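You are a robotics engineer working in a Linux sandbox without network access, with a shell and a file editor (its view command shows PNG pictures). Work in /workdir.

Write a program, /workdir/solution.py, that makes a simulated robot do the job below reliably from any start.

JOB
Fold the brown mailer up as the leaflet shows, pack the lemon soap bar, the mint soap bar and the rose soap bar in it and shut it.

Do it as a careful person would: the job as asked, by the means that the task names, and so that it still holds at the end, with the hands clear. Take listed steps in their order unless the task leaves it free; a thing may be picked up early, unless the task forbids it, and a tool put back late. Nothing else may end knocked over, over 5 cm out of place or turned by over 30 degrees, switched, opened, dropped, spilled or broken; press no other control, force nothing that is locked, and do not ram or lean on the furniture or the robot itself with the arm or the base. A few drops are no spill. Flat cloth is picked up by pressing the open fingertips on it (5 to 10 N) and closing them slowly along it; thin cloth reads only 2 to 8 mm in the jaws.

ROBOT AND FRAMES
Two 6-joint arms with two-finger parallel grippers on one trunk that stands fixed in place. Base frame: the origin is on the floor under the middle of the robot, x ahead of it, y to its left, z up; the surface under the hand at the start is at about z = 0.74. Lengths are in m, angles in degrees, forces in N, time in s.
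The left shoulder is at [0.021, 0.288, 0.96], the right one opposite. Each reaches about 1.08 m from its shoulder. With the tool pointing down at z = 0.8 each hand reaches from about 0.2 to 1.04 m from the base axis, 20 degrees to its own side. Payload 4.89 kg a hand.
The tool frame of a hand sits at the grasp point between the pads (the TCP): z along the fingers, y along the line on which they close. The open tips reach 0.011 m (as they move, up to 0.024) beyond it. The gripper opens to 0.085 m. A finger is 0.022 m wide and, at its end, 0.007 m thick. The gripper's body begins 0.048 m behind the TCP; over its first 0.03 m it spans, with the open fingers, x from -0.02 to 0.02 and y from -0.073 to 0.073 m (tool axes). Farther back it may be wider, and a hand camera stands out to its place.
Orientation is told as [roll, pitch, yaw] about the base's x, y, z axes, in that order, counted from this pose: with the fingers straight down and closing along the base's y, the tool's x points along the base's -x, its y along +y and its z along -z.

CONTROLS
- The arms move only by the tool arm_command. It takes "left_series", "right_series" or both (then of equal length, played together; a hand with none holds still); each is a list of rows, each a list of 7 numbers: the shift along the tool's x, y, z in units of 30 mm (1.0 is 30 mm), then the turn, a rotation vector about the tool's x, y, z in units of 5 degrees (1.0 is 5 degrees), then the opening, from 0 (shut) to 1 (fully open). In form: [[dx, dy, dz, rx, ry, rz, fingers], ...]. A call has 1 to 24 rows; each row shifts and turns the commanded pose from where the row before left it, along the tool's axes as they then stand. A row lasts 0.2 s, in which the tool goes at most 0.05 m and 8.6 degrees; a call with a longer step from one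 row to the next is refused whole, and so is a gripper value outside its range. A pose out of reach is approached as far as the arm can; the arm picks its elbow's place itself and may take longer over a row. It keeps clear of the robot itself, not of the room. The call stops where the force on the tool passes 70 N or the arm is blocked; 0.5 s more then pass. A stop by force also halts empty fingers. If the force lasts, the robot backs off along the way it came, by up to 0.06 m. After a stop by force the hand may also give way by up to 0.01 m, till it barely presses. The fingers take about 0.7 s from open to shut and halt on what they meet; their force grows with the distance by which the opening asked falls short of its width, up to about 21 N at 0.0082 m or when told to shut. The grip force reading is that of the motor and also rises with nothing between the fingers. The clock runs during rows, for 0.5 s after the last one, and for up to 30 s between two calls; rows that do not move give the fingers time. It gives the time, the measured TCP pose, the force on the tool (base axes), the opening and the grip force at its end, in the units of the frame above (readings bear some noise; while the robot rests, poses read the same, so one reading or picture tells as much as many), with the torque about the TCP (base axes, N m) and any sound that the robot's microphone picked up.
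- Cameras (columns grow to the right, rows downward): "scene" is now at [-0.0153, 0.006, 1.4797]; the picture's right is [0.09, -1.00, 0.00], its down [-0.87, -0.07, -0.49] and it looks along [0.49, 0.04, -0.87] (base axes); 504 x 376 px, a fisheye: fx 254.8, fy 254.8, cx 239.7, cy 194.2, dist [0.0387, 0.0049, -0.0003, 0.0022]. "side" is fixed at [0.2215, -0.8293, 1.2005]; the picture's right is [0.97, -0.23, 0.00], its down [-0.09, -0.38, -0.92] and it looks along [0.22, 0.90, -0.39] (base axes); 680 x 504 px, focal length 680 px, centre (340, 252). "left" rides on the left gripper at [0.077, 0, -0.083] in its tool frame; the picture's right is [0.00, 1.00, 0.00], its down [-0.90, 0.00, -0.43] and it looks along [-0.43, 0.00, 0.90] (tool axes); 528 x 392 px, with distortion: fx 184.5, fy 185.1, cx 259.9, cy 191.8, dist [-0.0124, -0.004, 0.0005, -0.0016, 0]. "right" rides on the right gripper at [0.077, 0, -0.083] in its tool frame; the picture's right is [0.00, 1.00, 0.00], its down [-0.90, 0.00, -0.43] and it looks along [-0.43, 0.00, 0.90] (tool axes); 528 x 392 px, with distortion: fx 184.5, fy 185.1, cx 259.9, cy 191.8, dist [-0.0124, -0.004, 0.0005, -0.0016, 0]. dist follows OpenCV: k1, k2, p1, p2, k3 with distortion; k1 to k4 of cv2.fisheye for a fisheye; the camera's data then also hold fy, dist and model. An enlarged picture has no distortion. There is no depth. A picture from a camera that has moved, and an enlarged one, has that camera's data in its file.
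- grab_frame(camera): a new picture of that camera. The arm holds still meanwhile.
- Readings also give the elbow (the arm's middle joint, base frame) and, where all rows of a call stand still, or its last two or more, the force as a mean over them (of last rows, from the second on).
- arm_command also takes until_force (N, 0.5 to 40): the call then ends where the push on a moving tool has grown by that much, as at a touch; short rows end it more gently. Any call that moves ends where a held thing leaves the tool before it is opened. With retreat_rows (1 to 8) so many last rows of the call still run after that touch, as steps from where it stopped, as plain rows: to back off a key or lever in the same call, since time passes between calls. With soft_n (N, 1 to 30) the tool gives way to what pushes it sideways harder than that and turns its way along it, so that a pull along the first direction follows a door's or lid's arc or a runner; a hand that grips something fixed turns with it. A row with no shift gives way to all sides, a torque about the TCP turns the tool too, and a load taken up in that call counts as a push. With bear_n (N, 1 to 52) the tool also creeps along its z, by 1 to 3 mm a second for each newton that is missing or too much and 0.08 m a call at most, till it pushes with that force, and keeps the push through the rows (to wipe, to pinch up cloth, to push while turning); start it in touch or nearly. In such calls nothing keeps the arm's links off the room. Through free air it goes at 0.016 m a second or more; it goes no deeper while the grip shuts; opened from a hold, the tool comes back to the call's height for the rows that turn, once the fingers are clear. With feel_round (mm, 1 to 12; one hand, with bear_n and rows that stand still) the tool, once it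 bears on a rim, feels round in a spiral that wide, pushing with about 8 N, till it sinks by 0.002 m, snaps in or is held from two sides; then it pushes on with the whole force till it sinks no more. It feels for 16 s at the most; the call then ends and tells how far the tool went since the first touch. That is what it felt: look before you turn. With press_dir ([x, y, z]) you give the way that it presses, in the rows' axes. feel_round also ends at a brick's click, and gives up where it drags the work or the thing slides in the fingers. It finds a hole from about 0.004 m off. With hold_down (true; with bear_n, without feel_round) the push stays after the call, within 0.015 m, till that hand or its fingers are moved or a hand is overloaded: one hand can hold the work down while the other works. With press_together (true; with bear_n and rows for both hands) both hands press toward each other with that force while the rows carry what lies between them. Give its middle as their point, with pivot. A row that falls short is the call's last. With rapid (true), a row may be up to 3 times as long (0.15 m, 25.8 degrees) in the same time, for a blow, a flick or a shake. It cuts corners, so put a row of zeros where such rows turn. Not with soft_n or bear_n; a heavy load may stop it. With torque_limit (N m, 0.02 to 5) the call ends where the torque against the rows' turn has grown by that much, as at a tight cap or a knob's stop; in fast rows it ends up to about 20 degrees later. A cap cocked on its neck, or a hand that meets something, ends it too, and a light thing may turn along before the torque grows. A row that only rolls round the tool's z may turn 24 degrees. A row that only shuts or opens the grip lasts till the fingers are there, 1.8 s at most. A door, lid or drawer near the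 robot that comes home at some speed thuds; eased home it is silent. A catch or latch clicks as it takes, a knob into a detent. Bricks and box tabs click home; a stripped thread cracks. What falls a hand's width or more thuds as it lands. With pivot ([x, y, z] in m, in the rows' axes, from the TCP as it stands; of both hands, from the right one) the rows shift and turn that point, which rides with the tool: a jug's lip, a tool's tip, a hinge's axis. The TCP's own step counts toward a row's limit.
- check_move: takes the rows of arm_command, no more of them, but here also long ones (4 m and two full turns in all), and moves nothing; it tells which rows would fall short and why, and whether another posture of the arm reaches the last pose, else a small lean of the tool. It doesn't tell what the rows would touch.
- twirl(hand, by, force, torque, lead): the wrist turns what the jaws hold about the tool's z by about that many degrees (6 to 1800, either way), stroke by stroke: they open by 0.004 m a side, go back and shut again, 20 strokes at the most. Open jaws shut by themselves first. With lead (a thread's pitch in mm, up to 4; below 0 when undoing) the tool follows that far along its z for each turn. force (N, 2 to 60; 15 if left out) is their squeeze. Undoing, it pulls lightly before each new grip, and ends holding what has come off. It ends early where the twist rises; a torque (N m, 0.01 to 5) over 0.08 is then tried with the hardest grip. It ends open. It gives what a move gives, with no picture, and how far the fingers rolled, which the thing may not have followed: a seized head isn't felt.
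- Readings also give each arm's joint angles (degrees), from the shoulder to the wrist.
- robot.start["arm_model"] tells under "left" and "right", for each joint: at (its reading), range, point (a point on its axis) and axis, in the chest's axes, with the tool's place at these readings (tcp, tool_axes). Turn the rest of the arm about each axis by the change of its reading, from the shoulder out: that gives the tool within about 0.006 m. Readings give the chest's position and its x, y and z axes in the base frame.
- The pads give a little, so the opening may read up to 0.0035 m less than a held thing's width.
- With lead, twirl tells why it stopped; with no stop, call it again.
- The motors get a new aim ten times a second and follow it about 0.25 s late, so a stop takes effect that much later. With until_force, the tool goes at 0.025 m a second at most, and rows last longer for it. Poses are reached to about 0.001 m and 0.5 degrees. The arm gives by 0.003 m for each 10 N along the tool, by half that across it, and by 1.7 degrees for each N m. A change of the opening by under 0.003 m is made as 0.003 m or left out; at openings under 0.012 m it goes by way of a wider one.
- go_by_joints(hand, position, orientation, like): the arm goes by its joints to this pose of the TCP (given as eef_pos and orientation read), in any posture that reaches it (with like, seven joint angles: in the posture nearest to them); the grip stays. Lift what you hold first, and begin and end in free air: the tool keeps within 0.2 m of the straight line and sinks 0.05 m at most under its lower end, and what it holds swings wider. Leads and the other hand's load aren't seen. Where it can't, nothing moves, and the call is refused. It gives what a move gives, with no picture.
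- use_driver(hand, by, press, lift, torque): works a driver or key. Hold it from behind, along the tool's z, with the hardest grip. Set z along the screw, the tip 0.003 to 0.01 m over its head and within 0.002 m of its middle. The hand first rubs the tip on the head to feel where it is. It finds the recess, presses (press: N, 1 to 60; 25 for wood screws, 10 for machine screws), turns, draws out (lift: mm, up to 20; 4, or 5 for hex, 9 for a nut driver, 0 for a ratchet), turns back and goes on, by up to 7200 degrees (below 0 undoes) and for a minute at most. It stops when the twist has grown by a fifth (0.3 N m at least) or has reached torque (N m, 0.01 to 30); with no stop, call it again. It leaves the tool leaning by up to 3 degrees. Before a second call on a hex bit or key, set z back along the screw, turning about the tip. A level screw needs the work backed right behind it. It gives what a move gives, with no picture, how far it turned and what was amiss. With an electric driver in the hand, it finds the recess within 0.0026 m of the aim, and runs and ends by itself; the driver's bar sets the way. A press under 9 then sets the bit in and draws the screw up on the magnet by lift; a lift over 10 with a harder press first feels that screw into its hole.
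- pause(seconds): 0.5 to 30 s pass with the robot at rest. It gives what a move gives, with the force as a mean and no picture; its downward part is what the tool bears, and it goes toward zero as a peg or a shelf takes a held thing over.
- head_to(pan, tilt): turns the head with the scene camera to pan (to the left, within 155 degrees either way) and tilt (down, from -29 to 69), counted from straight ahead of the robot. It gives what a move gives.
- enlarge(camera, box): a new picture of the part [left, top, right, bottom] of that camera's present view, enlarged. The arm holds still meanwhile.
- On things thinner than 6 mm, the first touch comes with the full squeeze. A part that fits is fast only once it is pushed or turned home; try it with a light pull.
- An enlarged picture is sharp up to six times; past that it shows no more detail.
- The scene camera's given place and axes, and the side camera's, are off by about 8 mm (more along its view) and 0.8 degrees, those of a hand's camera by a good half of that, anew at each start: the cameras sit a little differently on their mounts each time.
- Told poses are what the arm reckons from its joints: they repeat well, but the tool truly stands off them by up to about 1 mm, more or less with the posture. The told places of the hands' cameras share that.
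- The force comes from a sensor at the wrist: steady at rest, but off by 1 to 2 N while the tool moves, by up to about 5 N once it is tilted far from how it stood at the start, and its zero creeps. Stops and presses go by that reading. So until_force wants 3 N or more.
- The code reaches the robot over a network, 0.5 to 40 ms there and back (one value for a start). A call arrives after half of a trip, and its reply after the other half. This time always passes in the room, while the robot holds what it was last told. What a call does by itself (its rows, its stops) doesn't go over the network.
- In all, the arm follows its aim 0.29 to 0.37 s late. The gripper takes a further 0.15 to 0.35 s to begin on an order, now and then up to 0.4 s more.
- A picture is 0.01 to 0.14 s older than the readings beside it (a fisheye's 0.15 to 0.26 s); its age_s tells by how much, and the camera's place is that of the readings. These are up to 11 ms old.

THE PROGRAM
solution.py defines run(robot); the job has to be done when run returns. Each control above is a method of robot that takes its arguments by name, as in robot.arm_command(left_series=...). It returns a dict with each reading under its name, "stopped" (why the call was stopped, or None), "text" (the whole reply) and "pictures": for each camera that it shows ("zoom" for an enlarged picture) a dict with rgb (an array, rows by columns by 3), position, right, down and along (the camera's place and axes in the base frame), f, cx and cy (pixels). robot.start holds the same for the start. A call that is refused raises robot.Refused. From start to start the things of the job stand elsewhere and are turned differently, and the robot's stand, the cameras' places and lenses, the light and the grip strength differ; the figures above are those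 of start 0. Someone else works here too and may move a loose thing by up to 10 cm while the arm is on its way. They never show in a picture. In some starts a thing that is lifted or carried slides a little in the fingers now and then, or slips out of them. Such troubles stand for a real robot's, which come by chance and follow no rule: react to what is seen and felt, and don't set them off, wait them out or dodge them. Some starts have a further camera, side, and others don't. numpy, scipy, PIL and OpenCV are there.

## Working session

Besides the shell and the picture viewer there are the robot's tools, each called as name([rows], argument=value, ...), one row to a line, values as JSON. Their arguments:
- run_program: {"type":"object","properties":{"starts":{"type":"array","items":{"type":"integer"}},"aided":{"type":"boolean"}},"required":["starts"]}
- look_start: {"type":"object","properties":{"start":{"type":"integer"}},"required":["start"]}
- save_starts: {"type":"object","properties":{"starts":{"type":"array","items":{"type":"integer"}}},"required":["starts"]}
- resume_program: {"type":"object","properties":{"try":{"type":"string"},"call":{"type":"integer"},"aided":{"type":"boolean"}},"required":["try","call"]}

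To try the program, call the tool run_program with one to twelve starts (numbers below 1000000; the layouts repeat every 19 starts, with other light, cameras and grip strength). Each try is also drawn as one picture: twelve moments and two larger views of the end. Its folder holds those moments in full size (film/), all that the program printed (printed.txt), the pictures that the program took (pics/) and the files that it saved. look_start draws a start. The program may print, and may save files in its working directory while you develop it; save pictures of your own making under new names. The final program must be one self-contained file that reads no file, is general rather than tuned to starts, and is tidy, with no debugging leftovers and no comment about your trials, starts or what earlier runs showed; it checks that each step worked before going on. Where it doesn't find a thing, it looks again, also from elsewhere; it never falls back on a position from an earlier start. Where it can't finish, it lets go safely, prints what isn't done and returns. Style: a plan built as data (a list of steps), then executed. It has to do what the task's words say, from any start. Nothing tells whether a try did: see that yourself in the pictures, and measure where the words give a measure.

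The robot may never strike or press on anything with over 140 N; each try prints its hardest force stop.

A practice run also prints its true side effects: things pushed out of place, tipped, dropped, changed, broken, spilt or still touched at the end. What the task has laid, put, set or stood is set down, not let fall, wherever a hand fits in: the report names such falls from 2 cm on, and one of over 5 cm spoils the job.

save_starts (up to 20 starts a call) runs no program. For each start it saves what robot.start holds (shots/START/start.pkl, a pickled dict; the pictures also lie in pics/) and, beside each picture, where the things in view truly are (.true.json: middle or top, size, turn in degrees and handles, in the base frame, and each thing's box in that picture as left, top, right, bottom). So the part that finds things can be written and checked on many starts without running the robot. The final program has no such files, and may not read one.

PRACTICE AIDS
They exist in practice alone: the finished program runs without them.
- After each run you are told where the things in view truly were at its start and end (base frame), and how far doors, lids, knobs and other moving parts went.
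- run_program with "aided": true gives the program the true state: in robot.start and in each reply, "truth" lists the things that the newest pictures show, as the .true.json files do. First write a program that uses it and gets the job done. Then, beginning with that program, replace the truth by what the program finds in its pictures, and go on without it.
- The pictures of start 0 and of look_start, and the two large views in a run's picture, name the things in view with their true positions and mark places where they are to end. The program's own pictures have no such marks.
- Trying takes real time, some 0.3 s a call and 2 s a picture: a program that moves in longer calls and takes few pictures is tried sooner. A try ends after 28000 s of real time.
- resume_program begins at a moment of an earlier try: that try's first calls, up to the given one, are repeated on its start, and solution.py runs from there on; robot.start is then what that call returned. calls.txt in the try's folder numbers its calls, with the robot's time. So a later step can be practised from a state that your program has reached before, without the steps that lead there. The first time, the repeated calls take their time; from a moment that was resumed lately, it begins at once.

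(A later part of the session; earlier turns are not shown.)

View /workdir/pics/r.png

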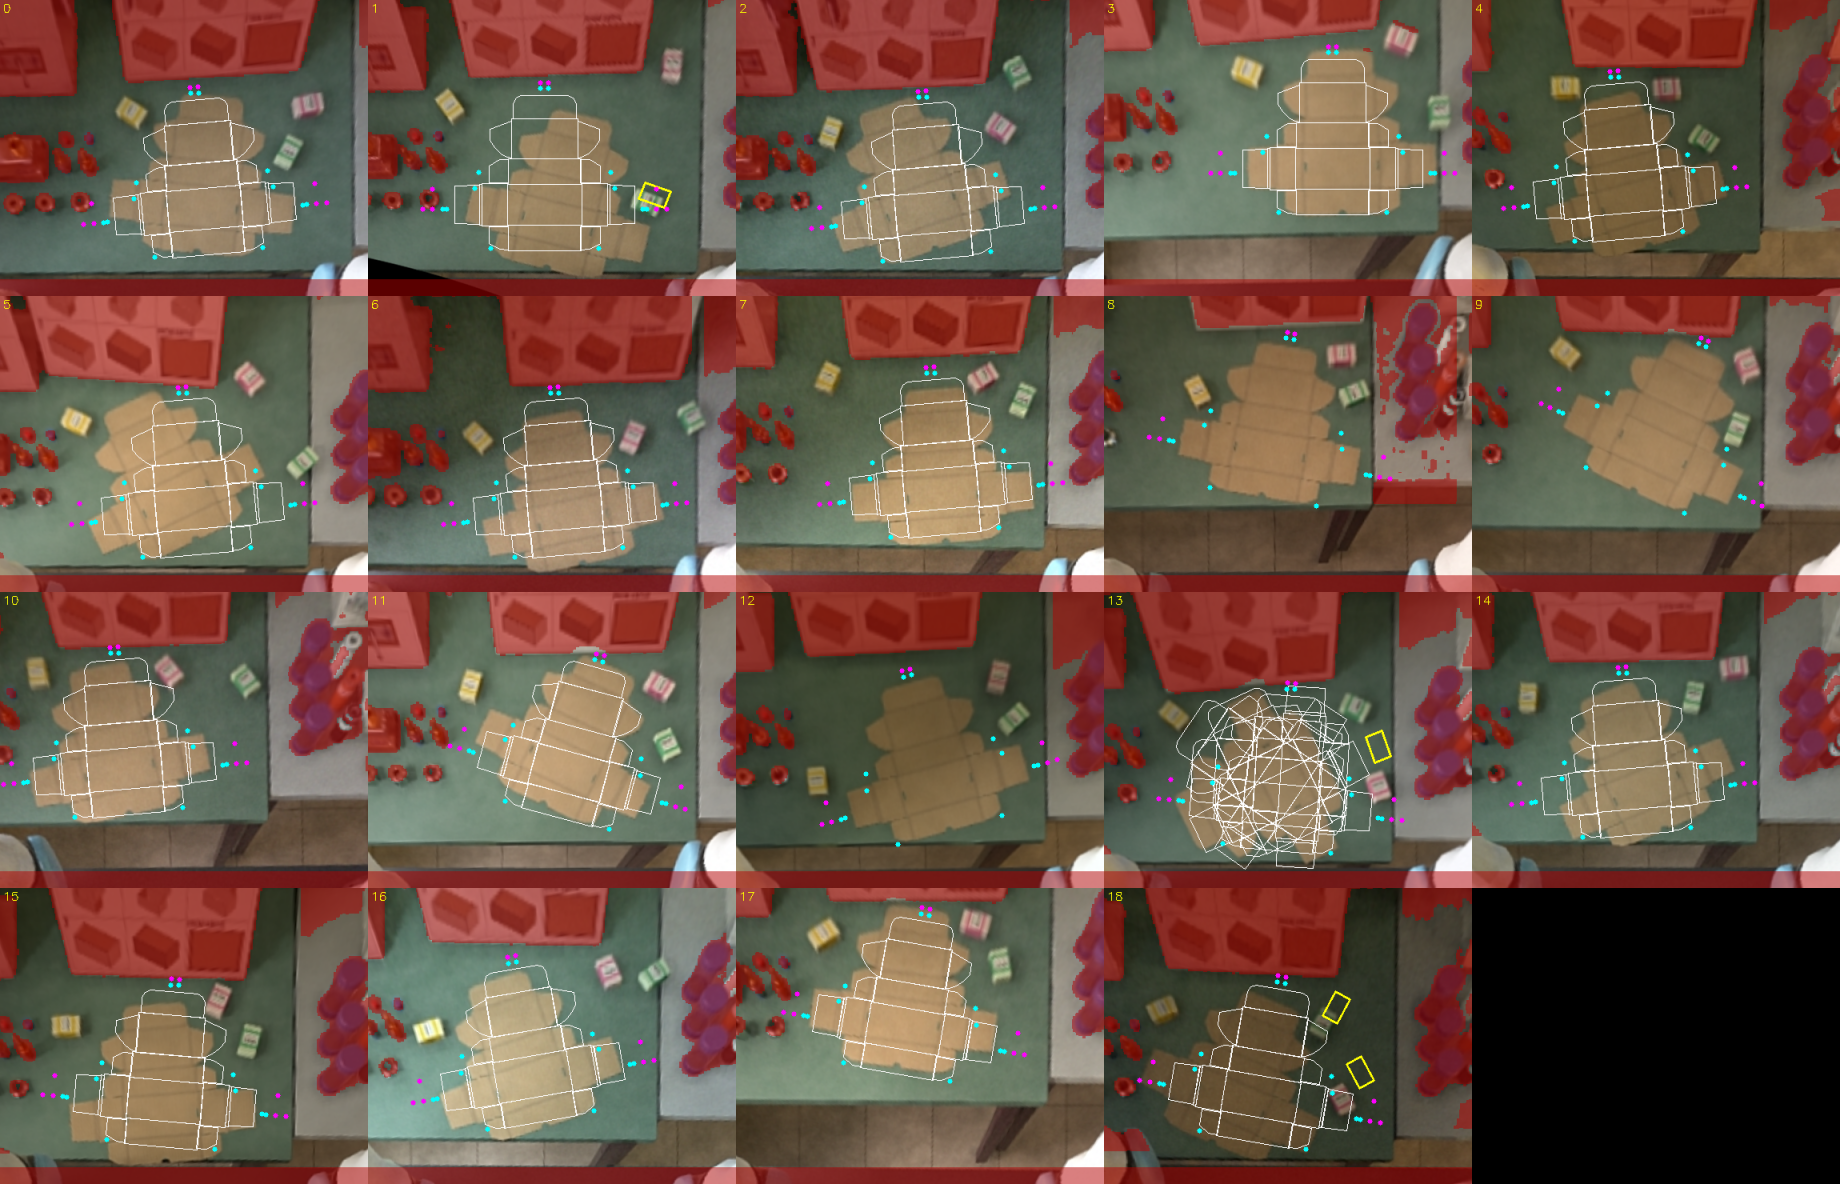

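```bash
cd /workdir; cat dev/shim.py; cat dev/s; dev/build
```

```text
# ================================================================ DEBUG SHIM
import pickle, time, traceback, builtins
np.set_printoptions(precision=1, suppress=True, linewidth=200)
_log = open('log.txt', 'w')
def log(*a): _log.write(' '.join(str(x) for x in a) + '\n'); _log.flush()
def print(*a): builtins.print(*a); log('!!', *a)
PIV = {'left outer wall': (-93, 0), 'right outer wall': (93, 0), 'back wall': (0, 51.7), 'front wall': (0, -51.7)}
CEN = {'left lid wing': (-105.5, 164.2), 'right lid wing': (105.5, 164.2), 'left back ear': (-112.7, 81.5), 'right back ear': (112.7, 81.5), 'left front ear': (-112.7, -81.5), 'right front ear': (112.7, -81.5),
       'left inner wall': (-193.8, 0), 'right inner wall': (193.8, 0), 'left wall top': (-159.7, 0), 'right wall top': (159.7, 0), 'left outer wall': (-124.7, 0), 'right outer wall': (124.7, 0), 'tuck flap': (0, 242.3), 'lid': (0, 164.4), 'back wall': (0, 83.2), 'front wall': (0, -82.5)}
def true_frame(rep):
    A, B = [], []; yaw0 = None
    for t in rep.get('truth') or []:
        n = t['name'][13:]
        if t['name'] == 'brown mailer': A.append((0, 0)); B.append(t['centre'][:2]); yaw0 = t['yaw']
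        if t['name'].startswith('brown mailer '):
            if n in PIV: A.append(PIV[n]); B.append(t['pivot'][:2])
            if n in CEN and t['centre'][2] < .7425: A.append(CEN[n]); B.append(t['centre'][:2])
    if yaw0 is None: return None
    A = np.array(A, float); B = np.array(B) * 1000; a, b_ = A - A.mean(0), B - B.mean(0)
    yaw = np.degrees(np.arctan2((a[:, 0] * b_[:, 1] - a[:, 1] * b_[:, 0]).sum(), (a * b_).sum())) if len(A) > 2 else yaw0
    o = B.mean(0) - rot('z', yaw)[:2, :2] @ A.mean(0)
    return Frame(o[0], o[1], 740, yaw)
_seen, G = {}, {'job': None, 'n': 0, 'rep': {}, 'step': ''}
def off(M, T): d = M.local(T.origin); return np.array([d[0], d[1], (T.yaw - M.yaw + 180) % 360 - 180])
def angles(rep):
    out = []; job = G['job']; T = true_frame(rep)
    if T and job.mailer:
        v = off(job.frame, T)
        if 'M' not in _seen or np.abs((v - _seen['M']) * [1, 1, 2]).max() > .9: out.append('M%.1f,%.1f/%.1f' % tuple(v)); _seen['M'] = v
    for t in rep.get('truth') or []:
        if 'now' in t and 'mailer' in t['name']:
            k = ''.join(w[0] for w in t['name'].split()[2:]).upper()
            if abs(t['now'] - _seen.get(k, 0)) > 1.9: out.append(k + '=%.0f' % t['now']); _seen[k] = t['now']
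        if t['name'].endswith('soap bar') and 'goal' not in t['name'] and job.mailer:
            v = np.r_[np.array(t['centre']) * 1000, t['yaw']]; k = t['name'][:4]
            if k not in _seen or np.abs(v - _seen[k]).max() > 2.5:
                _seen[k] = v; out.append('%s(%.0f,%.0f,%.0f/%.0f%s)' % (k, *job.frame.local(v[:3]), (v[3] - job.frame.yaw + 90) % 180 - 90, '/t%s' % t['tilt'] if t.get('tilt') else ''))
    return ' '.join(sorted(out))
class Spy:
    def __init__(s, robot): s._r = robot; s.start = robot.start; s.Refused = robot.Refused
    def __getattr__(s, name):
        def call(**k):
            r = getattr(s._r, name)(**k); G['n'] += 1; G['rep'] = r
            if name in ('enlarge', 'grab_frame'):
                p = dict(r['pictures']['zoom' if name == 'enlarge' else k['camera']]); job = G['job']
                p.update(camera=k['camera'], tag=G['step'], truth=r.get('truth'), cams={n: dict(vars(c)) for n, c in job.cameras.items()},
                         mailer=job.mailer and (*job.frame.origin, job.frame.yaw, job.mailer.angles))
                pickle.dump(p, open('v%03d.pkl' % G['n'], 'wb'))
            if r.get('stopped'): log('   (%d %s)' % (G['n'], r['stopped'][:75]))
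            for l in r['text'].split('\n'):
                if 'heard' in l or 'out of reach' in l: log('   (%d %s)' % (G['n'], l[:120]))
            return r
        return call
def wrap(cls, name, after):
    f = getattr(cls, name) if cls else globals()[name]
    def g(*a, **k):
        t = time.process_time(); r = f(*a, **k); G['dt'] = time.process_time() - t; after(r, *a, **k); return r
    setattr(cls, name, g) if cls else globals().__setitem__(name, g)
def _moved(r, arms, ways, **k):
    job = G['job']; s = ' %d' % G['n']
    if not job.mailer: return
    for side in ways:
        p = arms.measured(side)
        s += ' %s %.1f,%.1f,%.1f F %.0f,%.0f,%.0f' % (HAND[side][0], *job.frame.local(p.tip), *job.force(side)) + (' w%.1f' % p.width if p.width > 1 else '')
    a = angles(arms.reply)
    if a or r or any(np.abs(job.force(side)).max() > 3.5 or job.frame.local(arms.aim[side].tip)[2] < 100 for side in ways): log(s, '|', a)
wrap(Arms, 'move', _moved)
def _fit(r, pictures, mailer, loose=(), **k):
    T = true_frame(G['rep'])
    log('  fit %d share %.2f at %s' % (G['n'], r[1], place_of(r[0].frame)), 'err %s' % off(r[0].frame, T) if T else '', ' '.join('%s%.0f' % (''.join(w[0] for w in n.split()), r[0].angles[n]) for n in loose), '%.1fs' % G['dt'])
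wrap(None, 'fit', _fit)
wrap(None, 'gauge', lambda r, p, m, name: log('  gauge', name, r, angles(G['rep'])))
def _bar(r, picture, name, centre, distance, cell):
    T = [t for t in G['rep'].get('truth') or [] if t['name'] == name + ' soap bar']
    if r[0] > .1 or distance < 130: log('  bar %d %s %.2f at %s' % (G['n'], name, r[0], np.r_[G['job'].frame.local(r[1].origin)[:2], (r[1].yaw - G['job'].frame.yaw + 90) % 180 - 90]), 'err %s' % np.r_[r[1].origin[:2] - np.array(T[0]['centre'][:2]) * 1000, (r[1].yaw - T[0]['yaw'] + 90) % 180 - 90] if T else '')
wrap(None, 'search_bar', _bar)
wrap(None, 'next_place', lambda r, job, slack: log('  next', r, 'cost now %.0f' % awkwardness(job, place_of(job.frame)), 'z %.1f edge %.0f' % (job.frame.origin[2], job.clutter.front_edge)))
wrap(None, 'best_carry', lambda r, job, bar, routes, grasps: log('  carry', r.side, tuple(r.grasp), 'yaw %.0f' % r.start.yaw, [[*map(int, job.frame.local(f.origin)[:2]), int(w), int(f.yaw)] for f, w in r.stops], 'tight %.0f' % tightness(job, r), '%.1fs' % G['dt']))
wrap(Job, 'feel_level', lambda r, *a: log('  level %.1f' % r))
def state(job):
    F = lambda f: (*map(float, f.origin), float(f.yaw))
    return dict(mailer=(F(job.frame), job.mailer.angles), cams={n: dict(vars(c)) for n, c in job.cameras.items()}, bars={n: F(b) for n, b in job.bars.items()},
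                edge=job.clutter.front_edge, redge=job.clutter.right_edge, room=np.int8(np.clip(job.clutter.room, -120, 120)), aim={s: tuple(p) for s, p in job.arms.aim.items()},
                extra={k: v for k, v in vars(job).items() if k not in ('robot', 'arms', 'cameras', 'wide', 'mailer', 'clutter', 'bars')})
def restore(job, S):
    job.mailer = Mailer(Frame(*S['mailer'][0]), S['mailer'][1]); job.bars = {n: Frame(*b) for n, b in S['bars'].items()}
    for n, c in S['cams'].items(): vars(job.cameras[n]).update(c)
    job.clutter = Clutter.__new__(Clutter); job.clutter.room = np.float32(S['room']); job.clutter.front_edge = S.get('edge', 200); job.clutter.right_edge = S.get('redge', -600); job.arms.aim = {s: Pose(*p) for s, p in S['aim'].items()}
    vars(job).update(S.get('extra', {})); job.wide = job.grab('scene')
def run(robot):
    job = G['job'] = Job(Spy(robot)); plan = build_plan(); first = 0
    if RESUME:
        import zlib, base64
        S = pickle.loads(zlib.decompress(base64.b64decode(RESUME))); first, G['n'] = S['index'], S['n']; restore(job, S)
    try:
        if 'before' in globals(): before(job)
        for index, step in list(enumerate(plan))[first:LAST]:
            G['step'] = step.name; log('== %d %s (call %d, %.0f s)' % (index, step.name, G['n'], job.arms.reply['clock']))
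            if job.clutter: pickle.dump({**state(job), 'index': index, 'n': G['n']}, open('s%02d.pkl' % index, 'wb'))
            if not carry_out(job, step): print('Not done: ' + step.name); break
        if 'after' in globals(): after(job)
    except Exception: log(traceback.format_exc()); raise
    log('ALL', ' '.join('%s=%.0f' % (k, v) for k, v in sorted(_seen.items()) if k.isupper() and k != 'M' and abs(v) > .9)); log('END', job.arms.reply['clock'])
#!/usr/bin/env python3
"""short report on the last n runs"""
import sys, glob, re
n = int(sys.argv[1]) if len(sys.argv) > 1 else 1
last = sorted({d.split('/')[-1][:3] for d in glob.glob('/workdir/runs/*')})[-n:]
for d in sorted(glob.glob('/workdir/runs/*')):
    if d.split('/')[-1][:3] not in last: continue
    try: L = open(d + '/log.txt').read().split('\n')
    except OSError: print(d, 'no log'); continue
    print('#####', d[9:]); step = ''; worst = [0, 0]; share = 1; fmax = (0, ''); gs = []; clicks = 0
    for i, l in enumerate(L):
        if l.startswith('=='): step = l.split()[1]
        elif l.startswith(('!!', 'ALL', 'END', 'Trace', '  File')) or 'Error' in l: print(step, l[:200])
        elif l.startswith('  next'): print(step, l)
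        elif l.startswith('  fit'):
            if step != '0': share = min(share, float(l.split()[3]))
            m = re.search(r'err \[(.*?)\]', l)
            if m and step != '0': e = [float(x) for x in m.group(1).split()]; worst = [max(worst[0], abs(e[0]), abs(e[1])), max(worst[1], abs(e[2]))]
        elif l.startswith('  gauge'): gs.append(re.search(r' (-?\d+)( |$)', l).group(1))
        elif 'heard' in l:
            if 'click' in l: clicks += 1
            else: print(step, l)
        elif l.startswith('   (') and 'left the tool' not in l and step != '0': print(step, l)
        for m in re.finditer(r'F (\S+)', l):
            f = max(abs(float(x)) for x in m.group(1).split(','))
            if f > fmax[0]: fmax = (f, step)
    print('  worst err', worst, 'share', share, 'fmax', fmax, 'clicks', clicks, 'gauges', ' '.join(gs))
```

run_program(starts=[13,18,1,6,4,10], aided=true)

```text
start 13: the program ran to its end; ended at 878 s after 405 calls; force stops 1, the hardest at 70 N; side effects: none; picture: runs/063_start13/film.png
truly, at the start (base frame, m): brown mailer middle [0.41, 0.016, 0.741], turned 26.0 degrees; lemon soap bar middle [0.557, 0.284, 0.748], turned 141.0 degrees; brown mailer inside top [0.408, 0.019, 0.743], turned 26.0 degrees; mint soap bar middle [0.576, -0.167, 0.748], turned 154.0 degrees; rose soap bar middle [0.377, -0.224, 0.748], turned -70.0 degrees; filter housing middle [0.565, -0.353, 0.789], turned -90.0 degrees; silt cartridge middle [0.56, -0.435, 0.783], turned -90.0 degrees; filter housing middle [0.475, -0.353, 0.789], turned -90.0 degrees; soap parcel leaflet middle [0.738, 0.106, 0.873], turned -85.0 degrees; mineral cartridge middle [0.48, -0.435, 0.783], turned -90.0 degrees; blue button middle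 [0.52, 0.38, 0.747], turned -90.0 degrees; filter housing middle [0.385, -0.353, 0.789], turned -90.0 degrees; brown mailer right inner wall middle [0.583, 0.102, 0.741], turned to -0.0 degrees (shut 90.0, open 0.0); brown mailer right wall top middle [0.553, 0.087, 0.741], turned to -0.0 degrees (shut 90.0, open 0.0); red ringed valve middle [0.45, 0.38, 0.774], turned -90.0 degrees; carbon cartridge middle [0.4, -0.435, 0.783], turned -90.0 degrees
truly, at the end (base frame, m): brown mailer middle [0.355, 0.014, 0.741], turned -92.0 degrees; lemon soap bar middle [0.36, 0.068, 0.751], turned 85.0 degrees; brown mailer inside top [0.359, 0.014, 0.743], turned -92.0 degrees; mint soap bar middle [0.357, -0.039, 0.751], turned 92.0 degrees; rose soap bar middle [0.357, 0.015, 0.751], turned -92.0 degrees; filter housing middle [0.385, -0.353, 0.789], turned -90.0 degrees; filter housing middle [0.475, -0.353, 0.789], turned -90.0 degrees; red ringed valve middle [0.45, 0.38, 0.774], turned -90.0 degrees; carbon cartridge middle [0.4, -0.435, 0.783], turned -90.0 degrees; mineral cartridge middle [0.48, -0.435, 0.783], turned -90.0 degrees; filter housing middle [0.565, -0.353, 0.789], turned -90.0 degrees; blue ringed valve middle [0.45, 0.438, 0.774], turned -90.0 degrees; spout ring middle [0.367, 0.405, 0.746], turned -90.0 degrees; blue button middle [0.52, 0.38, 0.747], turned -90.0 degrees; silt cartridge middle [0.56, -0.435, 0.783], turned -90.0 degrees; red button middle [0.52, 0.438, 0.747], turned -90.0 degrees
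truly, parts that move: brown mailer right inner wall turns from 90 (shut) to 0 (open) degrees: -0 at the start, -0 to 139.2 on the way, 89.2 at the end; brown mailer right wall top turns from 90 (shut) to 0 (open) degrees: -0 at the start, -0.5 to 91.5 on the way, 90.2 at the end; brown mailer right lid wing turns from 90 (shut) to 0 (open) degrees: 0 at the start, -0.2 to 147.3 on the way, 89 at the end; brown mailer back wall turns from 90 (shut) to 0 (open) degrees: -0 at the start, -0.1 to 147.8 on the way, 91.2 at the end; brown mailer left back ear turns from 90 (shut) to 0 (open) degrees: 0 at the start, -27.8 to 142.8 on the way, 89.5 at the end; brown mailer lid turns from 90 (shut) to 0 (open) degrees: -0 at the start, -10.4 to 90.3 on the way, 90.3 at the end; brown mailer right back ear turns from 90 (shut) to 0 (open) degrees: 0 at the start, -27.8 to 157.9 on the way, 89.5 at the end; brown mailer left outer wall turns from 90 (shut) to 0 (open) degrees: -0 at the start, -0 to 90.5 on the way, 89.6 at the end
Trouble while trying to make room round the blank: stopped in row 15 (right hand): the force on the tool passed its limit at 70 N (the readings are from after the stop)

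start 18: the program ran to its end; ended at 888 s after 390 calls; force stops 0; side effects: none; picture: runs/063_start18/film.png
truly, at the start (base frame, m): brown mailer middle [0.337, 0.144, 0.741], turned -112.0 degrees; lemon soap bar middle [0.556, 0.312, 0.748], turned -155.0 degrees; brown mailer inside top [0.341, 0.143, 0.743], turned -112.0 degrees; mint soap bar middle [0.525, -0.083, 0.748], turned 61.0 degrees; rose soap bar middle [0.339, -0.131, 0.748], turned -61.0 degrees; red button middle [0.52, 0.438, 0.747], turned -90.0 degrees; blue ringed valve middle [0.45, 0.438, 0.774], turned -90.0 degrees; blue button middle [0.52, 0.38, 0.747], turned -90.0 degrees; red ringed valve middle [0.45, 0.38, 0.774], turned -90.0 degrees; valve collar middle [0.355, 0.485, 0.754], turned -90.0 degrees; spout ring middle [0.367, 0.405, 0.746], turned -90.0 degrees; mixer tap leaflet middle [0.734, 0.63, 0.873], turned -90.0 degrees; brown mailer left inner wall middle [0.411, 0.323, 0.741], turned to -0.0 degrees (shut 90.0, open 0.0); valve collar middle [0.355, 0.56, 0.754], turned -90.0 degrees; brown mailer left wall top middle [0.398, 0.292, 0.741], turned to -0.0 degrees (shut 90.0, open 0.0); brown mailer right lid wing middle [0.449, -0.016, 0.741], turned to 0.0 degrees (shut 90.0, open 0.0)
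truly, at the end (base frame, m): brown mailer middle [0.36, 0.073, 0.741], turned -101.0 degrees; lemon soap bar middle [0.373, 0.129, 0.751], turned 75.0 degrees; brown mailer inside top [0.364, 0.072, 0.743], turned -101.0 degrees; mint soap bar middle [0.354, 0.018, 0.751], turned -97.0 degrees; rose soap bar middle [0.363, 0.073, 0.751], turned -101.0 degrees; filter housing middle [0.385, -0.353, 0.789], turned -90.0 degrees; filter housing middle [0.475, -0.353, 0.789], turned -90.0 degrees; red ringed valve middle [0.45, 0.38, 0.774], turned -90.0 degrees; carbon cartridge middle [0.4, -0.435, 0.783], turned -90.0 degrees; mineral cartridge middle [0.48, -0.435, 0.783], turned -90.0 degrees; filter housing middle [0.565, -0.353, 0.789], turned -90.0 degrees; brown mailer left wall top middle [0.378, 0.161, 0.804], turned to 91.5 degrees (shut 90.0, open 0.0); blue ringed valve middle [0.45, 0.438, 0.774], turned -90.0 degrees; spout ring middle [0.367, 0.405, 0.746], turned -90.0 degrees; blue button middle [0.52, 0.38, 0.747], turned -90.0 degrees; brown mailer left outer wall middle [0.379, 0.165, 0.773], turned to 89.6 degrees (shut 90.0, open 0.0)
truly, parts that move: brown mailer left inner wall turns from 90 (shut) to 0 (open) degrees: -0 at the start, -0 to 139.8 on the way, 87.9 at the end; brown mailer left wall top turns from 90 (shut) to 0 (open) degrees: -0 at the start, -0 to 94.6 on the way, 91.5 at the end; brown mailer right lid wing turns from 90 (shut) to 0 (open) degrees: 0 at the start, 0 to 147.4 on the way, 89 at the end; brown mailer left outer wall turns from 90 (shut) to 0 (open) degrees: -0 at the start, -0 to 90.5 on the way, 89.6 at the end; brown mailer back wall turns from 90 (shut) to 0 (open) degrees: -0 at the start, -0 to 147.6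 on the way, 91.1 at the end; brown mailer front wall turns from 90 (shut) to 0 (open) degrees: 0 at the start, 0 to 148.5 on the way, 89.3 at the end; brown mailer right back ear turns from 90 (shut) to 0 (open) degrees: 0 at the start, -27.6 to 155.9 on the way, 89.6 at the end; brown mailer left back ear turns from 90 (shut) to 0 (open) degrees: 0 at the start, -27.6 to 144.8 on the way, 89.5 at the end
Trouble while trying to make room round the blank: the mint bar is not between the fingers
Trouble while trying to fold the front wall up: the front wall stands at 10 degrees instead of 88

start 1: the program ran to its end; ended at 766 s after 343 calls; force stops 0; side effects: none; picture: runs/063_start1/film.png
truly, at the start (base frame, m): brown mailer middle [0.311, -0.013, 0.741], turned -103.0 degrees; lemon soap bar middle [0.591, 0.251, 0.748], turned 127.0 degrees; brown mailer inside top [0.315, -0.014, 0.743], turned -103.0 degrees; mint soap bar middle [0.36, -0.231, 0.748], turned 160.0 degrees; rose soap bar middle [0.688, -0.286, 0.748], turned -93.0 degrees; soap parcel leaflet middle [0.773, 0.0, 0.873], turned -88.0 degrees; blue button middle [0.52, 0.28, 0.747], turned -90.0 degrees; filter housing middle [0.565, -0.453, 0.789], turned -90.0 degrees; brown mailer left lid wing middle [0.495, 0.054, 0.741], turned to 0.0 degrees (shut 90.0, open 0.0); red button middle [0.52, 0.338, 0.747], turned -90.0 degrees; red ringed valve middle [0.45, 0.28, 0.774], turned -90.0 degrees; filter housing middle [0.475, -0.453, 0.789], turned -90.0 degrees; blue ringed valve middle [0.45, 0.338, 0.774], turned -90.0 degrees; brown mailer left back ear middle [0.416, 0.079, 0.741], turned to 0.0 degrees (shut 90.0, open 0.0); brown mailer tuck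 flap middle [0.547, -0.066, 0.741], turned to -0.0 degrees (shut 90.0, open 0.0); silt cartridge middle [0.56, -0.535, 0.783], turned -90.0 degrees
truly, at the end (base frame, m): brown mailer middle [0.348, 0.005, 0.741], turned -94.0 degrees; lemon soap bar middle [0.357, 0.059, 0.751], turned 82.0 degrees; brown mailer inside top [0.352, 0.005, 0.743], turned -94.0 degrees; mint soap bar middle [0.348, -0.049, 0.751], turned 90.0 degrees; rose soap bar middle [0.35, 0.005, 0.751], turned -94.0 degrees; blue ringed valve middle [0.45, 0.338, 0.774], turned -90.0 degrees; red ringed valve middle [0.45, 0.28, 0.774], turned -90.0 degrees; filter housing middle [0.385, -0.453, 0.789], turned -90.0 degrees; filter housing middle [0.475, -0.453, 0.789], turned -90.0 degrees; spout ring middle [0.367, 0.305, 0.746], turned -90.0 degrees; valve collar middle [0.355, 0.385, 0.754], turned -90.0 degrees; red button middle [0.52, 0.338, 0.747], turned -90.0 degrees; blue button middle [0.52, 0.28, 0.747], turned -90.0 degrees; filter housing middle [0.565, -0.453, 0.789], turned -90.0 degrees; valve collar middle [0.355, 0.46, 0.754], turned -90.0 degrees; carbon cartridge middle [0.4, -0.535, 0.783], turned -90.0 degrees
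truly, parts that move: brown mailer left lid wing turns from 90 (shut) to 0 (open) degrees: 0 at the start, 0 to 146.3 on the way, 89 at the end; brown mailer left back ear turns from 90 (shut) to 0 (open) degrees: 0 at the start, -27.4 to 155.9 on the way, 89.5 at the end; brown mailer tuck flap turns from 90 (shut) to 0 (open) degrees: -0 at the start, -50.5 to 119.8 on the way, 89.1 at the end; brown mailer left inner wall turns from 90 (shut) to 0 (open) degrees: -0 at the start, -0 to 140.1 on the way, 88.3 at the end; brown mailer back wall turns from 90 (shut) to 0 (open) degrees: -0 at the start, -0 to 147.6 on the way, 91.1 at the end; brown mailer lid turns from 90 (shut) to 0 (open) degrees: -0 at the start, -11.5 to 90.5 on the way, 90.5 at the end; brown mailer right back ear turns from 90 (shut) to 0 (open) degrees: 0 at the start, -27.4 to 157.9 on the way, 89.5 at the end; brown mailer right outer wall turns from 90 (shut) to 0 (open) degrees: -0 at the start, -0.1 to 90.4 on the way, 89.6 at the end

start 6: the program ran to its end; ended at 728 s after 329 calls; force stops 0; side effects: none; picture: runs/063_start6/film.png
truly, at the start (base frame, m): brown mailer middle [0.309, -0.052, 0.741], turned -78.0 degrees; lemon soap bar middle [0.509, 0.186, 0.748], turned 135.0 degrees; brown mailer inside top [0.313, -0.051, 0.743], turned -78.0 degrees; mint soap bar middle [0.564, -0.347, 0.748], turned -62.0 degrees; rose soap bar middle [0.513, -0.198, 0.748], turned -113.0 degrees; filter housing middle [0.565, -0.453, 0.789], turned -90.0 degrees; filter housing middle [0.475, -0.453, 0.789], turned -90.0 degrees; silt cartridge middle [0.56, -0.535, 0.783], turned -90.0 degrees; mineral cartridge middle [0.48, -0.535, 0.783], turned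 -90.0 degrees; brown mailer left lid wing middle [0.447, 0.086, 0.741], turned to 0.0 degrees (shut 90.0, open 0.0); red ringed valve middle [0.45, 0.28, 0.774], turned -90.0 degrees; blue button middle [0.52, 0.28, 0.747], turned -90.0 degrees; filter housing middle [0.385, -0.453, 0.789], turned -90.0 degrees; brown mailer tuck flap middle [0.546, 0.0, 0.741], turned to -0.0 degrees (shut 90.0, open 0.0); carbon cartridge middle [0.4, -0.535, 0.783], turned -90.0 degrees; blue ringed valve middle [0.45, 0.338, 0.774], turned -90.0 degrees
truly, at the end (base frame, m): brown mailer middle [0.341, -0.038, 0.741], turned -85.0 degrees; lemon soap bar middle [0.342, 0.017, 0.751], turned 90.0 degrees; brown mailer inside top [0.345, -0.037, 0.743], turned -85.0 degrees; mint soap bar middle [0.349, -0.09, 0.751], turned -82.0 degrees; rose soap bar middle [0.343, -0.038, 0.751], turned 94.0 degrees; blue ringed valve middle [0.45, 0.338, 0.774], turned -90.0 degrees; red ringed valve middle [0.45, 0.28, 0.774], turned -90.0 degrees; filter housing middle [0.385, -0.453, 0.789], turned -90.0 degrees; filter housing middle [0.475, -0.453, 0.789], turned -90.0 degrees; spout ring middle [0.367, 0.305, 0.746], turned -90.0 degrees; valve collar middle [0.355, 0.385, 0.754], turned -90.0 degrees; red button middle [0.52, 0.338, 0.747], turned -90.0 degrees; blue button middle [0.52, 0.28, 0.747], turned -90.0 degrees; filter housing middle [0.565, -0.453, 0.789], turned -90.0 degrees; valve collar middle [0.355, 0.46, 0.754], turned -90.0 degrees; brown mailer right wall top middle [0.349, -0.128, 0.805], turned to 88.3 degrees (shut 90.0, open 0.0)
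truly, parts that move: brown mailer left lid wing turns from 90 (shut) to 0 (open) degrees: 0 at the start, -1 to 146.8 on the way, 89 at the end; brown mailer tuck flap turns from 90 (shut) to 0 (open) degrees: -0 at the start, -49.5 to 118.8 on the way, 89.5 at the end; brown mailer right inner wall turns from 90 (shut) to 0 (open) degrees: -0 at the start, -0 to 140.3 on the way, 91 at the end; brown mailer back wall turns from 90 (shut) to 0 (open) degrees: -0 at the start, -0.1 to 147.5 on the way, 91 at the end; brown mailer left back ear turns from 90 (shut) to 0 (open) degrees: 0 at the start, -27 to 143.5 on the way, 89.5 at the end; brown mailer lid turns from 90 (shut) to 0 (open) degrees: -0 at the start, -11.9 to 90.1 on the way, 90.1 at the end; brown mailer left outer wall turns from 90 (shut) to 0 (open) degrees: -0 at the start, -0.1 to 90.5 on the way, 89.6 at the end; brown mailer front wall turns from 90 (shut) to 0 (open) degrees: 0 at the start, 0 to 150 on the way, 89.3 at the end

start 4: the program ran to its end; ended at 831 s after 368 calls; force stops 0; side effects: none; picture: runs/063_start4/film.png
truly, at the start (base frame, m): brown mailer middle [0.363, 0.05, 0.741], turned -74.0 degrees; lemon soap bar middle [0.64, 0.225, 0.748], turned 0.0 degrees; brown mailer inside top [0.367, 0.051, 0.743], turned -74.0 degrees; mint soap bar middle [0.515, -0.118, 0.748], turned 145.0 degrees; rose soap bar middle [0.641, -0.025, 0.748], turned 5.0 degrees; blue button middle [0.57, 0.38, 0.747], turned -90.0 degrees; red button middle [0.57, 0.438, 0.747], turned -90.0 degrees; red ringed valve middle [0.5, 0.38, 0.774], turned -90.0 degrees; blue ringed valve middle [0.5, 0.438, 0.774], turned -90.0 degrees; filter housing middle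 [0.525, -0.353, 0.789], turned -90.0 degrees; filter housing middle [0.615, -0.353, 0.789], turned -90.0 degrees; filter housing middle [0.435, -0.353, 0.789], turned -90.0 degrees; mixer tap leaflet middle [0.784, 0.63, 0.873], turned -90.0 degrees; brown mailer right inner wall middle [0.416, -0.137, 0.741], turned to -0.0 degrees (shut 90.0, open 0.0); brown mailer right wall top middle [0.407, -0.104, 0.741], turned to -0.0 degrees (shut 90.0, open 0.0); brown mailer right back ear middle [0.472, -0.036, 0.741], turned to 0.0 degrees (shut 90.0, open 0.0)
truly, at the end (base frame, m): brown mailer middle [0.375, -0.059, 0.741], turned -95.0 degrees; lemon soap bar middle [0.383, -0.008, 0.751], turned 85.0 degrees; brown mailer inside top [0.379, -0.059, 0.743], turned -95.0 degrees; mint soap bar middle [0.369, -0.114, 0.751], turned -94.0 degrees; rose soap bar middle [0.374, -0.06, 0.751], turned 84.0 degrees; filter housing middle [0.427, -0.355, 0.789], turned -74.0 degrees; filter housing middle [0.525, -0.353, 0.789], turned -90.0 degrees; carbon cartridge middle [0.45, -0.435, 0.783], turned -90.0 degrees; red ringed valve middle [0.5, 0.38, 0.774], turned -90.0 degrees; spout ring middle [0.417, 0.405, 0.746], turned -90.0 degrees; mineral cartridge middle [0.53, -0.435, 0.783], turned -90.0 degrees; brown mailer right wall top middle [0.367, -0.149, 0.804], turned to 90.7 degrees (shut 90.0, open 0.0); blue ringed valve middle [0.5, 0.438, 0.774], turned -90.0 degrees; brown mailer right back ear middle [0.395, -0.151, 0.771], turned to 89.5 degrees (shut 90.0, open 0.0); filter housing middle [0.615, -0.353, 0.789], turned -90.0 degrees; brown mailer right outer wall middle [0.367, -0.152, 0.773], turned to 89.6 degrees (shut 90.0, open 0.0)
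truly, parts that move: brown mailer right inner wall turns from 90 (shut) to 0 (open) degrees: -0 at the start, -0 to 139.7 on the way, 88.7 at the end; brown mailer right wall top turns from 90 (shut) to 0 (open) degrees: -0 at the start, -0.5 to 92.4 on the way, 90.7 at the end; brown mailer right back ear turns from 90 (shut) to 0 (open) degrees: 0 at the start, -23.1 to 144.9 on the way, 89.5 at the end; brown mailer left inner wall turns from 90 (shut) to 0 (open) degrees: -0 at the start, -0.1 to 140.2 on the way, 89.2 at the end; brown mailer left back ear turns from 90 (shut) to 0 (open) degrees: 0 at the start, -23.1 to 144.1 on the way, 89.5 at the end; brown mailer left lid wing turns from 90 (shut) to 0 (open) degrees: 0 at the start, -1.5 to 153.9 on the way, 90.6 at the end; brown mailer back wall turns from 90 (shut) to 0 (open) degrees: -0 at the start, -0 to 146.1 on the way, 91 at the end; brown mailer lid turns from 90 (shut) to 0 (open) degrees: -0 at the start, -12.1 to 89.5 on the way, 89.5 at the end
Trouble while trying to pack the lemon soap bar: the lemon bar does not go down into the mailer
Trouble while trying to fold the right lid wing in: the right lid wing stands at 10 degrees instead of 88

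start 10: the program ran to its end; ended at 441 s after 192 calls; force stops 1, the hardest at 70 N; side effects: none; picture: runs/063_start10/film.png
truly, at the start (base frame, m): brown mailer middle [0.423, 0.16, 0.741], turned -79.0 degrees; lemon soap bar middle [0.667, 0.362, 0.748], turned -83.0 degrees; brown mailer inside top [0.427, 0.161, 0.743], turned -79.0 degrees; mint soap bar middle [0.638, -0.159, 0.748], turned -54.0 degrees; rose soap bar middle [0.664, 0.032, 0.748], turned -51.0 degrees; red ringed valve middle [0.55, 0.43, 0.774], turned -90.0 degrees; blue ringed valve middle [0.55, 0.488, 0.774], turned -90.0 degrees; blue button middle [0.62, 0.43, 0.747], turned -90.0 degrees; spout ring middle [0.467, 0.455, 0.746], turned -90.0 degrees; red button middle [0.62, 0.488, 0.747], turned -90.0 degrees; valve collar middle [0.455, 0.535, 0.754], turned -90.0 degrees; brown mailer right inner wall middle [0.461, -0.03, 0.741], turned to -0.0 degrees (shut 90.0, open 0.0); brown mailer right wall top middle [0.455, 0.004, 0.741], turned to -0.0 degrees (shut 90.0, open 0.0); brown mailer right back ear middle [0.525, 0.066, 0.741], turned to 0.0 degrees (shut 90.0, open 0.0); brown mailer right outer wall middle [0.448, 0.038, 0.741], turned to -0.0 degrees (shut 90.0, open 0.0); brown mailer right lid wing middle [0.605, 0.09, 0.741], turned to 0.0 degrees (shut 90.0, open 0.0)
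truly, at the end (base frame, m): brown mailer middle [0.437, 0.158, 0.741], turned -115.0 degrees; lemon soap bar middle [0.667, 0.362, 0.748], turned -83.0 degrees; brown mailer inside top [0.44, 0.157, 0.743], turned -115.0 degrees; mint soap bar middle [0.638, -0.159, 0.748], turned -54.0 degrees; rose soap bar middle [0.664, 0.032, 0.748], turned -51.0 degrees; brown mailer left lid wing middle [0.531, 0.23, 0.854], turned to -0.2 degrees (shut 90.0, open 0.0); filter housing middle [0.485, -0.303, 0.789], turned -90.0 degrees; brown mailer tuck flap middle [0.487, 0.135, 0.932], turned to 0.6 degrees (shut 90.0, open 0.0); brown mailer left front ear middle [0.449, 0.252, 0.772], turned to 90.0 degrees (shut 90.0, open 0.0); carbon cartridge middle [0.5, -0.385, 0.783], turned -90.0 degrees; brown mailer lid middle [0.486, 0.135, 0.854], turned to 1.5 degrees (shut 90.0, open 0.0); filter housing middle [0.575, -0.303, 0.789], turned -90.0 degrees; brown mailer left back ear middle [0.502, 0.226, 0.772], turned to 93.4 degrees (shut 90.0, open 0.0); brown mailer front wall middle [0.39, 0.18, 0.773], turned to 89.5 degrees (shut 90.0, open 0.0); brown mailer left outer wall middle [0.49, 0.271, 0.742], turned to 0.1 degrees (shut 90.0, open 0.0); brown mailer left wall top middle [0.505, 0.303, 0.742], turned to -0.1 degrees (shut 90.0, open 0.0)
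truly, parts that move: brown mailer right inner wall turns from 90 (shut) to 0 (open) degrees: -0 at the start, -0 to 0.5 on the way, 0.3 at the end; brown mailer right wall top turns from 90 (shut) to 0 (open) degrees: -0 at the start, -0.5 to -0 on the way, -0.4 at the end; brown mailer right back ear turns from 90 (shut) to 0 (open) degrees: 0 at the start, -26.5 to 159.3 on the way, 94.4 at the end; brown mailer right outer wall turns from 90 (shut) to 0 (open) degrees: -0 at the start, -0 to 0.2 on the way, 0.1 at the end; brown mailer right lid wing turns from 90 (shut) to 0 (open) degrees: 0 at the start, 0 to 19.5 on the way, 19.5 at the end; brown mailer left wall top turns from 90 (shut) to 0 (open) degrees: -0 at the start, -0.1 to 0.3 on the way, -0.1 at the end; brown mailer left outer wall turns from 90 (shut) to 0 (open) degrees: -0 at the start, -0 to 0.8 on the way, 0.1 at the end; brown mailer left inner wall turns from 90 (shut) to 0 (open) degrees: -0 at the start, -0 to -0 on the way, 0 at the end
Trouble while trying to square the front and back walls: a pose is out of reach
Trouble while recovering: a pose is out of reach
Trouble while trying to square the front and back walls: a pose is out of reach
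Trouble while recovering: a pose is out of reach
Trouble while trying to square the front and back walls: a pose is out of reach
Trouble while recovering: a pose is out of reach
Trouble while trying to square the front and back walls: stopped in row 9 (left hand): the force on the tool passed its limit at 70 N (the readings are from after the stop)
Not done: square the front and back walls
```

```bash
cd /workdir; dev/s
```

```text
##### runs/063_start1
1   next [ 370.   40. -100.] cost now 32534 z 740.0 edge 194
1   next [350.  10. -90.] cost now 31787 z 740.0 edge 194
1   next None cost now 113 z 740.0 edge 194
2    (64 stopped in row 6 (right hand): the force on the tool changed by as much as )
3    (83 stopped in row 6 (left hand): the force on the tool changed by as much as w)
10    (187 stopped in row 7 (right hand): the force on the tool changed by as much as )
11    (213 stopped in row 6 (left hand): the force on the tool changed by as much as w)
12    (243 stopped in row 3 (left hand): the force on the tool changed by as much as w)
18 ALL BW=90 FW=90 L=90 LBE=90 LFE=91 LIW=88 LLW=89 LOW=90 LWT=92 RBE=90 RFE=91 RIW=91 RLW=88 ROW=90 RWT=90 TF=89
18 END 766.5
  worst err [1.4, 0.5] share 0.76 fmax (50.0, '11') clicks 2 gauges 88 76 88 87 97 87 97 89 90 90 88 88 37 90
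##### runs/063_start10
1   next [440. 150. -80.] cost now 2818 z 740.0 edge 294
1   next None cost now 416 z 740.0 edge 294
2    (50 stopped in row 6 (right hand): the force on the tool changed by as much as )
3    (69 stopped in row 6 (left hand): the force on the tool changed by as much as w)
9    (162 right hand out of reach, approached as far as the arm can: row 17 (row 17: joint 3 at its end (1 is at the shoulder); sh)
9 !! Trouble while trying to square the front and back walls: a pose is out of reach
9    (163 right hand out of reach, approached as far as the arm can: row 5 (row 5: joint 3 at its end (1 is at the shoulder); shor)
9 !! Trouble while recovering: a pose is out of reach
9    (171 right hand out of reach, approached as far as the arm can: row 17 (row 17: joint 3 at its end (1 is at the shoulder); sh)
9 !! Trouble while trying to square the front and back walls: a pose is out of reach
9    (172 right hand out of reach, approached as far as the arm can: row 5 (row 5: joint 3 at its end (1 is at the shoulder); shor)
9 !! Trouble while recovering: a pose is out of reach
9    (180 right hand out of reach, approached as far as the arm can: row 17 (row 17: joint 3 at its end (1 is at the shoulder); sh)
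9 !! Trouble while trying to square the front and back walls: a pose is out of reach
9    (181 right hand out of reach, approached as far as the arm can: row 5 (row 5: joint 3 at its end (1 is at the shoulder); shor)
9 !! Trouble while recovering: a pose is out of reach
9    (187 stopped in row 9 (left hand): the force on the tool passed its limit at 70 )
9 !! Trouble while trying to square the front and back walls: stopped in row 9 (left hand): the force on the tool passed its limit at 70 N (the readings are from after the stop)
9 !! Not done: square the front and back walls
9 ALL BW=88 FW=90 L=1 LBE=94 LFE=90 RBE=95 RFE=90 RLW=18
9 END 440.7
  worst err [2.1, 0.2] share 0.74 fmax (39.0, '2') clicks 0 gauges 88 76 88 87 97 87 97
##### runs/063_start13
1   next [408.9   1.9  -4. ] cost now 5338 z 740.3 edge 198
1   next [400.7   3.  -29.9] cost now 18516 z 740.3 edge 198
1   next [401.2   3.1 -29.8] cost now 17822 z 740.3 edge 198
1   next [377.8   8.2 -46. ] cost now 42243 z 740.3 edge 198
1   next [366.5  37.7 -68.3] cost now 98288 z 740.3 edge 198
1   next [340.  30. -95.] cost now 42718 z 740.3 edge 198
1   next [340.  10. -90.] cost now 43131 z 740.3 edge 198
1    (101 stopped in row 15 (right hand): the force on the tool passed its limit at 7)
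1 !! Trouble while trying to make room round the blank: stopped in row 15 (right hand): the force on the tool passed its limit at 70 N (the readings are from after the stop)
1   next [340.  10. -90.] cost now 1697 z 740.3 edge 198
1   next None cost now 253 z 740.3 edge 198
2    (127 stopped in row 6 (right hand): the force on the tool changed by as much as )
3    (146 stopped in row 6 (left hand): the force on the tool changed by as much as w)
10    (250 stopped in row 6 (right hand): the force on the tool changed by as much as )
11    (277 stopped in row 7 (left hand): the force on the tool changed by as much as w)
12    (306 stopped in row 3 (left hand): the force on the tool changed by as much as w)
13    (323 stopped in row 3 (right hand): the force on the tool changed by as much as )
18 ALL BW=90 FW=90 L=90 LBE=89 LFE=89 LIW=86 LLW=88 LOW=90 LWT=92 RBE=90 RFE=90 RIW=89 RLW=88 ROW=90 RWT=92 TF=90
18 END 877.7
  worst err [8.2, 11.4] share 0.09 fmax (42.0, '11') clicks 2 gauges 88 76 88 87 97 87 97 89 90 90 88 88 37 90
##### runs/063_start18
1   next [ 350.   70. -100.] cost now 15407 z 739.5 edge 198
1 !! Trouble while trying to make room round the blank: the mint bar is not between the fingers
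1   next [ 350.   70. -100.] cost now 15353 z 739.5 edge 198
1    (53 stopped in row 4 (right hand): the force on the tool changed by as much as )
1   next [ 350.   70. -100.] cost now 15349 z 739.5 edge 198
1   next [ 350.   70. -100.] cost now 925 z 739.5 edge 198
1   next None cost now 90 z 739.5 edge 198
2    (84 stopped in row 6 (right hand): the force on the tool changed by as much as )
2 !! Trouble while trying to fold the front wall up: the front wall stands at 10 degrees instead of 88
2    (107 stopped in row 6 (right hand): the force on the tool changed by as much as )
3    (126 stopped in row 6 (left hand): the force on the tool changed by as much as w)
10    (230 stopped in row 7 (right hand): the force on the tool changed by as much as )
11    (257 stopped in row 6 (left hand): the force on the tool changed by as much as w)
18 ALL BW=90 FW=89 L=92 LBE=89 LFE=90 LIW=88 LLW=89 LOW=90 LWT=92 RBE=90 RFE=91 RIW=88 RLW=88 ROW=90 RWT=91 TF=88
18 END 888.2
  worst err [2.0, 0.7] share 0.7 fmax (47.0, '2') clicks 2 gauges 10 88 76 88 87 97 87 97 89 90 90 88 88 37 90
##### runs/063_start4
1   next [390.  80. -85.] cost now 18575 z 740.2 edge 246
1   next None cost now 187 z 740.2 edge 246
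2    (50 stopped in row 6 (right hand): the force on the tool changed by as much as )
3    (69 stopped in row 7 (left hand): the force on the tool changed by as much as w)
10    (173 stopped in row 7 (right hand): the force on the tool changed by as much as )
11    (199 stopped in row 7 (left hand): the force on the tool changed by as much as w)
12    (230 stopped in row 3 (left hand): the force on the tool changed by as much as w)
12    (233 stopped in row 7 (left hand): the force on the tool changed by as much as w)
12 !! Trouble while trying to pack the lemon soap bar: the lemon bar does not go down into the mailer
15 !! Trouble while trying to fold the right lid wing in: the right lid wing stands at 10 degrees instead of 88
18 ALL BW=91 FW=88 L=89 LBE=89 LFE=90 LIW=88 LLW=91 LOW=90 LWT=91 RBE=90 RFE=90 RIW=88 RLW=89 ROW=90 RWT=92 TF=90
18 END 831.0
  worst err [81.9, 0.6] share 0.12 fmax (49.0, '11') clicks 2 gauges 88 76 88 87 97 87 97 89 90 90 10 88 88 37 90
##### runs/063_start6
1   next [340. -30. -85.] cost now 22665 z 740.2 edge 198
1   next None cost now 8 z 740.2 edge 198
2    (50 stopped in row 5 (left hand): the force on the tool changed by as much as w)
3    (69 stopped in row 7 (left hand): the force on the tool changed by as much as w)
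10    (173 stopped in row 7 (right hand): the force on the tool changed by as much as )
11    (198 stopped in row 6 (left hand): the force on the tool changed by as much as w)
14    (264 stopped in row 2 (right hand): the force on the tool changed by as much as )
18 ALL BW=89 FW=90 L=90 LBE=89 LFE=91 LIW=88 LLW=88 LOW=90 LWT=92 RBE=90 RFE=89 RIW=90 RLW=88 ROW=90 RWT=88 TF=90
18 END 728.1
  worst err [1.2, 0.7] share 0.67 fmax (43.0, '2') clicks 2 gauges 88 76 88 87 97 87 97 89 90 90 88 88 37 90
```

```bash
cd /workdir; sed -n '/^== 9/,$p' runs/063_start10/log.txt | cut -c1-220 | head -40; sed -n '160,163p' runs/063_start10/calls.txt | cut -c1-400; cat ik.py
```

```text
== 9 square the front and back walls (call 155, 359 s)
 156 l -30.0,-5.2,40.3 F -1,1,0 | 
 157 l -21.3,0.2,11.6 F -1,1,-0 | 
 158 l -21.3,0.6,4.8 F -3,-3,25 | 
  fit 159 share 0.85 at [442.6 157.  -79.6] err [ 1.9 -0.5 -0.1] l-4 tf-1 rlw-5 llw1 0.1s
 160 r 60.7,-61.7,52.4 F -0,-4,1 | FW=93 M2.0,-0.4/-0.1
 161 r 191.0,-39.0,119.9 F -0,-0,0 | FW=90
   (162 right hand out of reach, approached as far as the arm can: row 17 (row 17: joint 3 at its end (1 is at the shoulder); sh)
!! Trouble while trying to square the front and back walls: a pose is out of reach
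   (163 right hand out of reach, approached as far as the arm can: row 5 (row 5: joint 3 at its end (1 is at the shoulder); shor)
!! Trouble while recovering: a pose is out of reach
  fit 164 share 0.83 at [442.9 156.3 -79.6] err [ 1.1 -0.5 -0.1] l-4 tf-1 rlw-5 llw0 0.1s
 165 l -30.5,-4.6,39.6 F -1,2,-0 | M-1.2,-0.9/-0.0
 166 l -21.4,0.4,12.0 F -1,1,-1 | 
 167 l -21.8,0.5,4.7 F -3,-2,24 | 
  fit 168 share 0.82 at [441.9 159.  -79.6] err [ 1.8 -0.4 -0. ] l-4 tf-1 rlw-4 llw0 0.1s
 169 r 59.5,-63.9,53.6 F 0,-8,4 | BW=85 FW=93 M3.3,3.1/-5.2 RLW=18
 170 r 189.7,-40.6,120.4 F -0,0,0 | FW=89
   (171 right hand out of reach, approached as far as the arm can: row 17 (row 17: joint 3 at its end (1 is at the shoulder); sh)
!! Trouble while trying to square the front and back walls: a pose is out of reach
   (172 right hand out of reach, approached as far as the arm can: row 5 (row 5: joint 3 at its end (1 is at the shoulder); shor)
!! Trouble while recovering: a pose is out of reach
  fit 173 share 0.84 at [445.5 158.  -84.8] err [ 1.7 -0.2  0.1] l7 tf-2 rlw19 llw0 0.1s
 174 l -30.4,-4.2,39.7 F -1,1,-0 | M0.0,-1.5/-0.1
 175 l -20.9,0.8,11.4 F -1,1,-0 | 
 176 l -21.2,1.1,4.9 F -2,-4,24 | 
  fit 177 share 0.85 at [444.2 159.9 -84.9] err [ 2.1 -0.4 -0.1] l7 tf-2 rlw19 llw10 0.1s
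 178 r 59.5,-62.7,52.7 F 3,-7,3 | FW=93 M2.5,6.2/-7.2
 179 r 189.9,-39.7,119.7 F 0,-0,0 | FW=90
   (180 right hand out of reach, approached as far as the arm can: row 17 (row 17: joint 3 at its end (1 is at the shoulder); sh)
!! Trouble while trying to square the front and back walls: a pose is out of reach
   (181 right hand out of reach, approached as far as the arm can: row 5 (row 5: joint 3 at its end (1 is at the shoulder); shor)
!! Trouble while recovering: a pose is out of reach
  fit 182 share 0.85 at [450.8 159.8 -91.9] err [ 1.7 -0.3 -0.2] l5 tf-2 rlw19 llw2 0.1s
 183 l -30.2,-4.1,40.0 F -2,1,-1 | M0.7,-1.5/0.2
 184 l -21.4,0.7,11.6 F -1,1,-0 | 
 185 l -21.3,0.9,4.9 F -1,-4,24 | 
  fit 186 share 0.84 at [449.7 160.5 -91.9] err [ 1.5 -0.5 -0. ] l5 tf-0 rlw20 llw-71 0.1s
   (187 stopped in row 9 (left hand): the force on the tool passed its limit at 70 )
!! Trouble while trying to square the front and back walls: stopped in row 9 (left hand): the force on the tool passed its limit at 70 N (the readings are from after the stop)
160 369.6 s arm_command
161 372.2 s arm_command
162 376.4 s arm_command
163 378.0 s arm_commandcat: ik.py: No such file or directory
```

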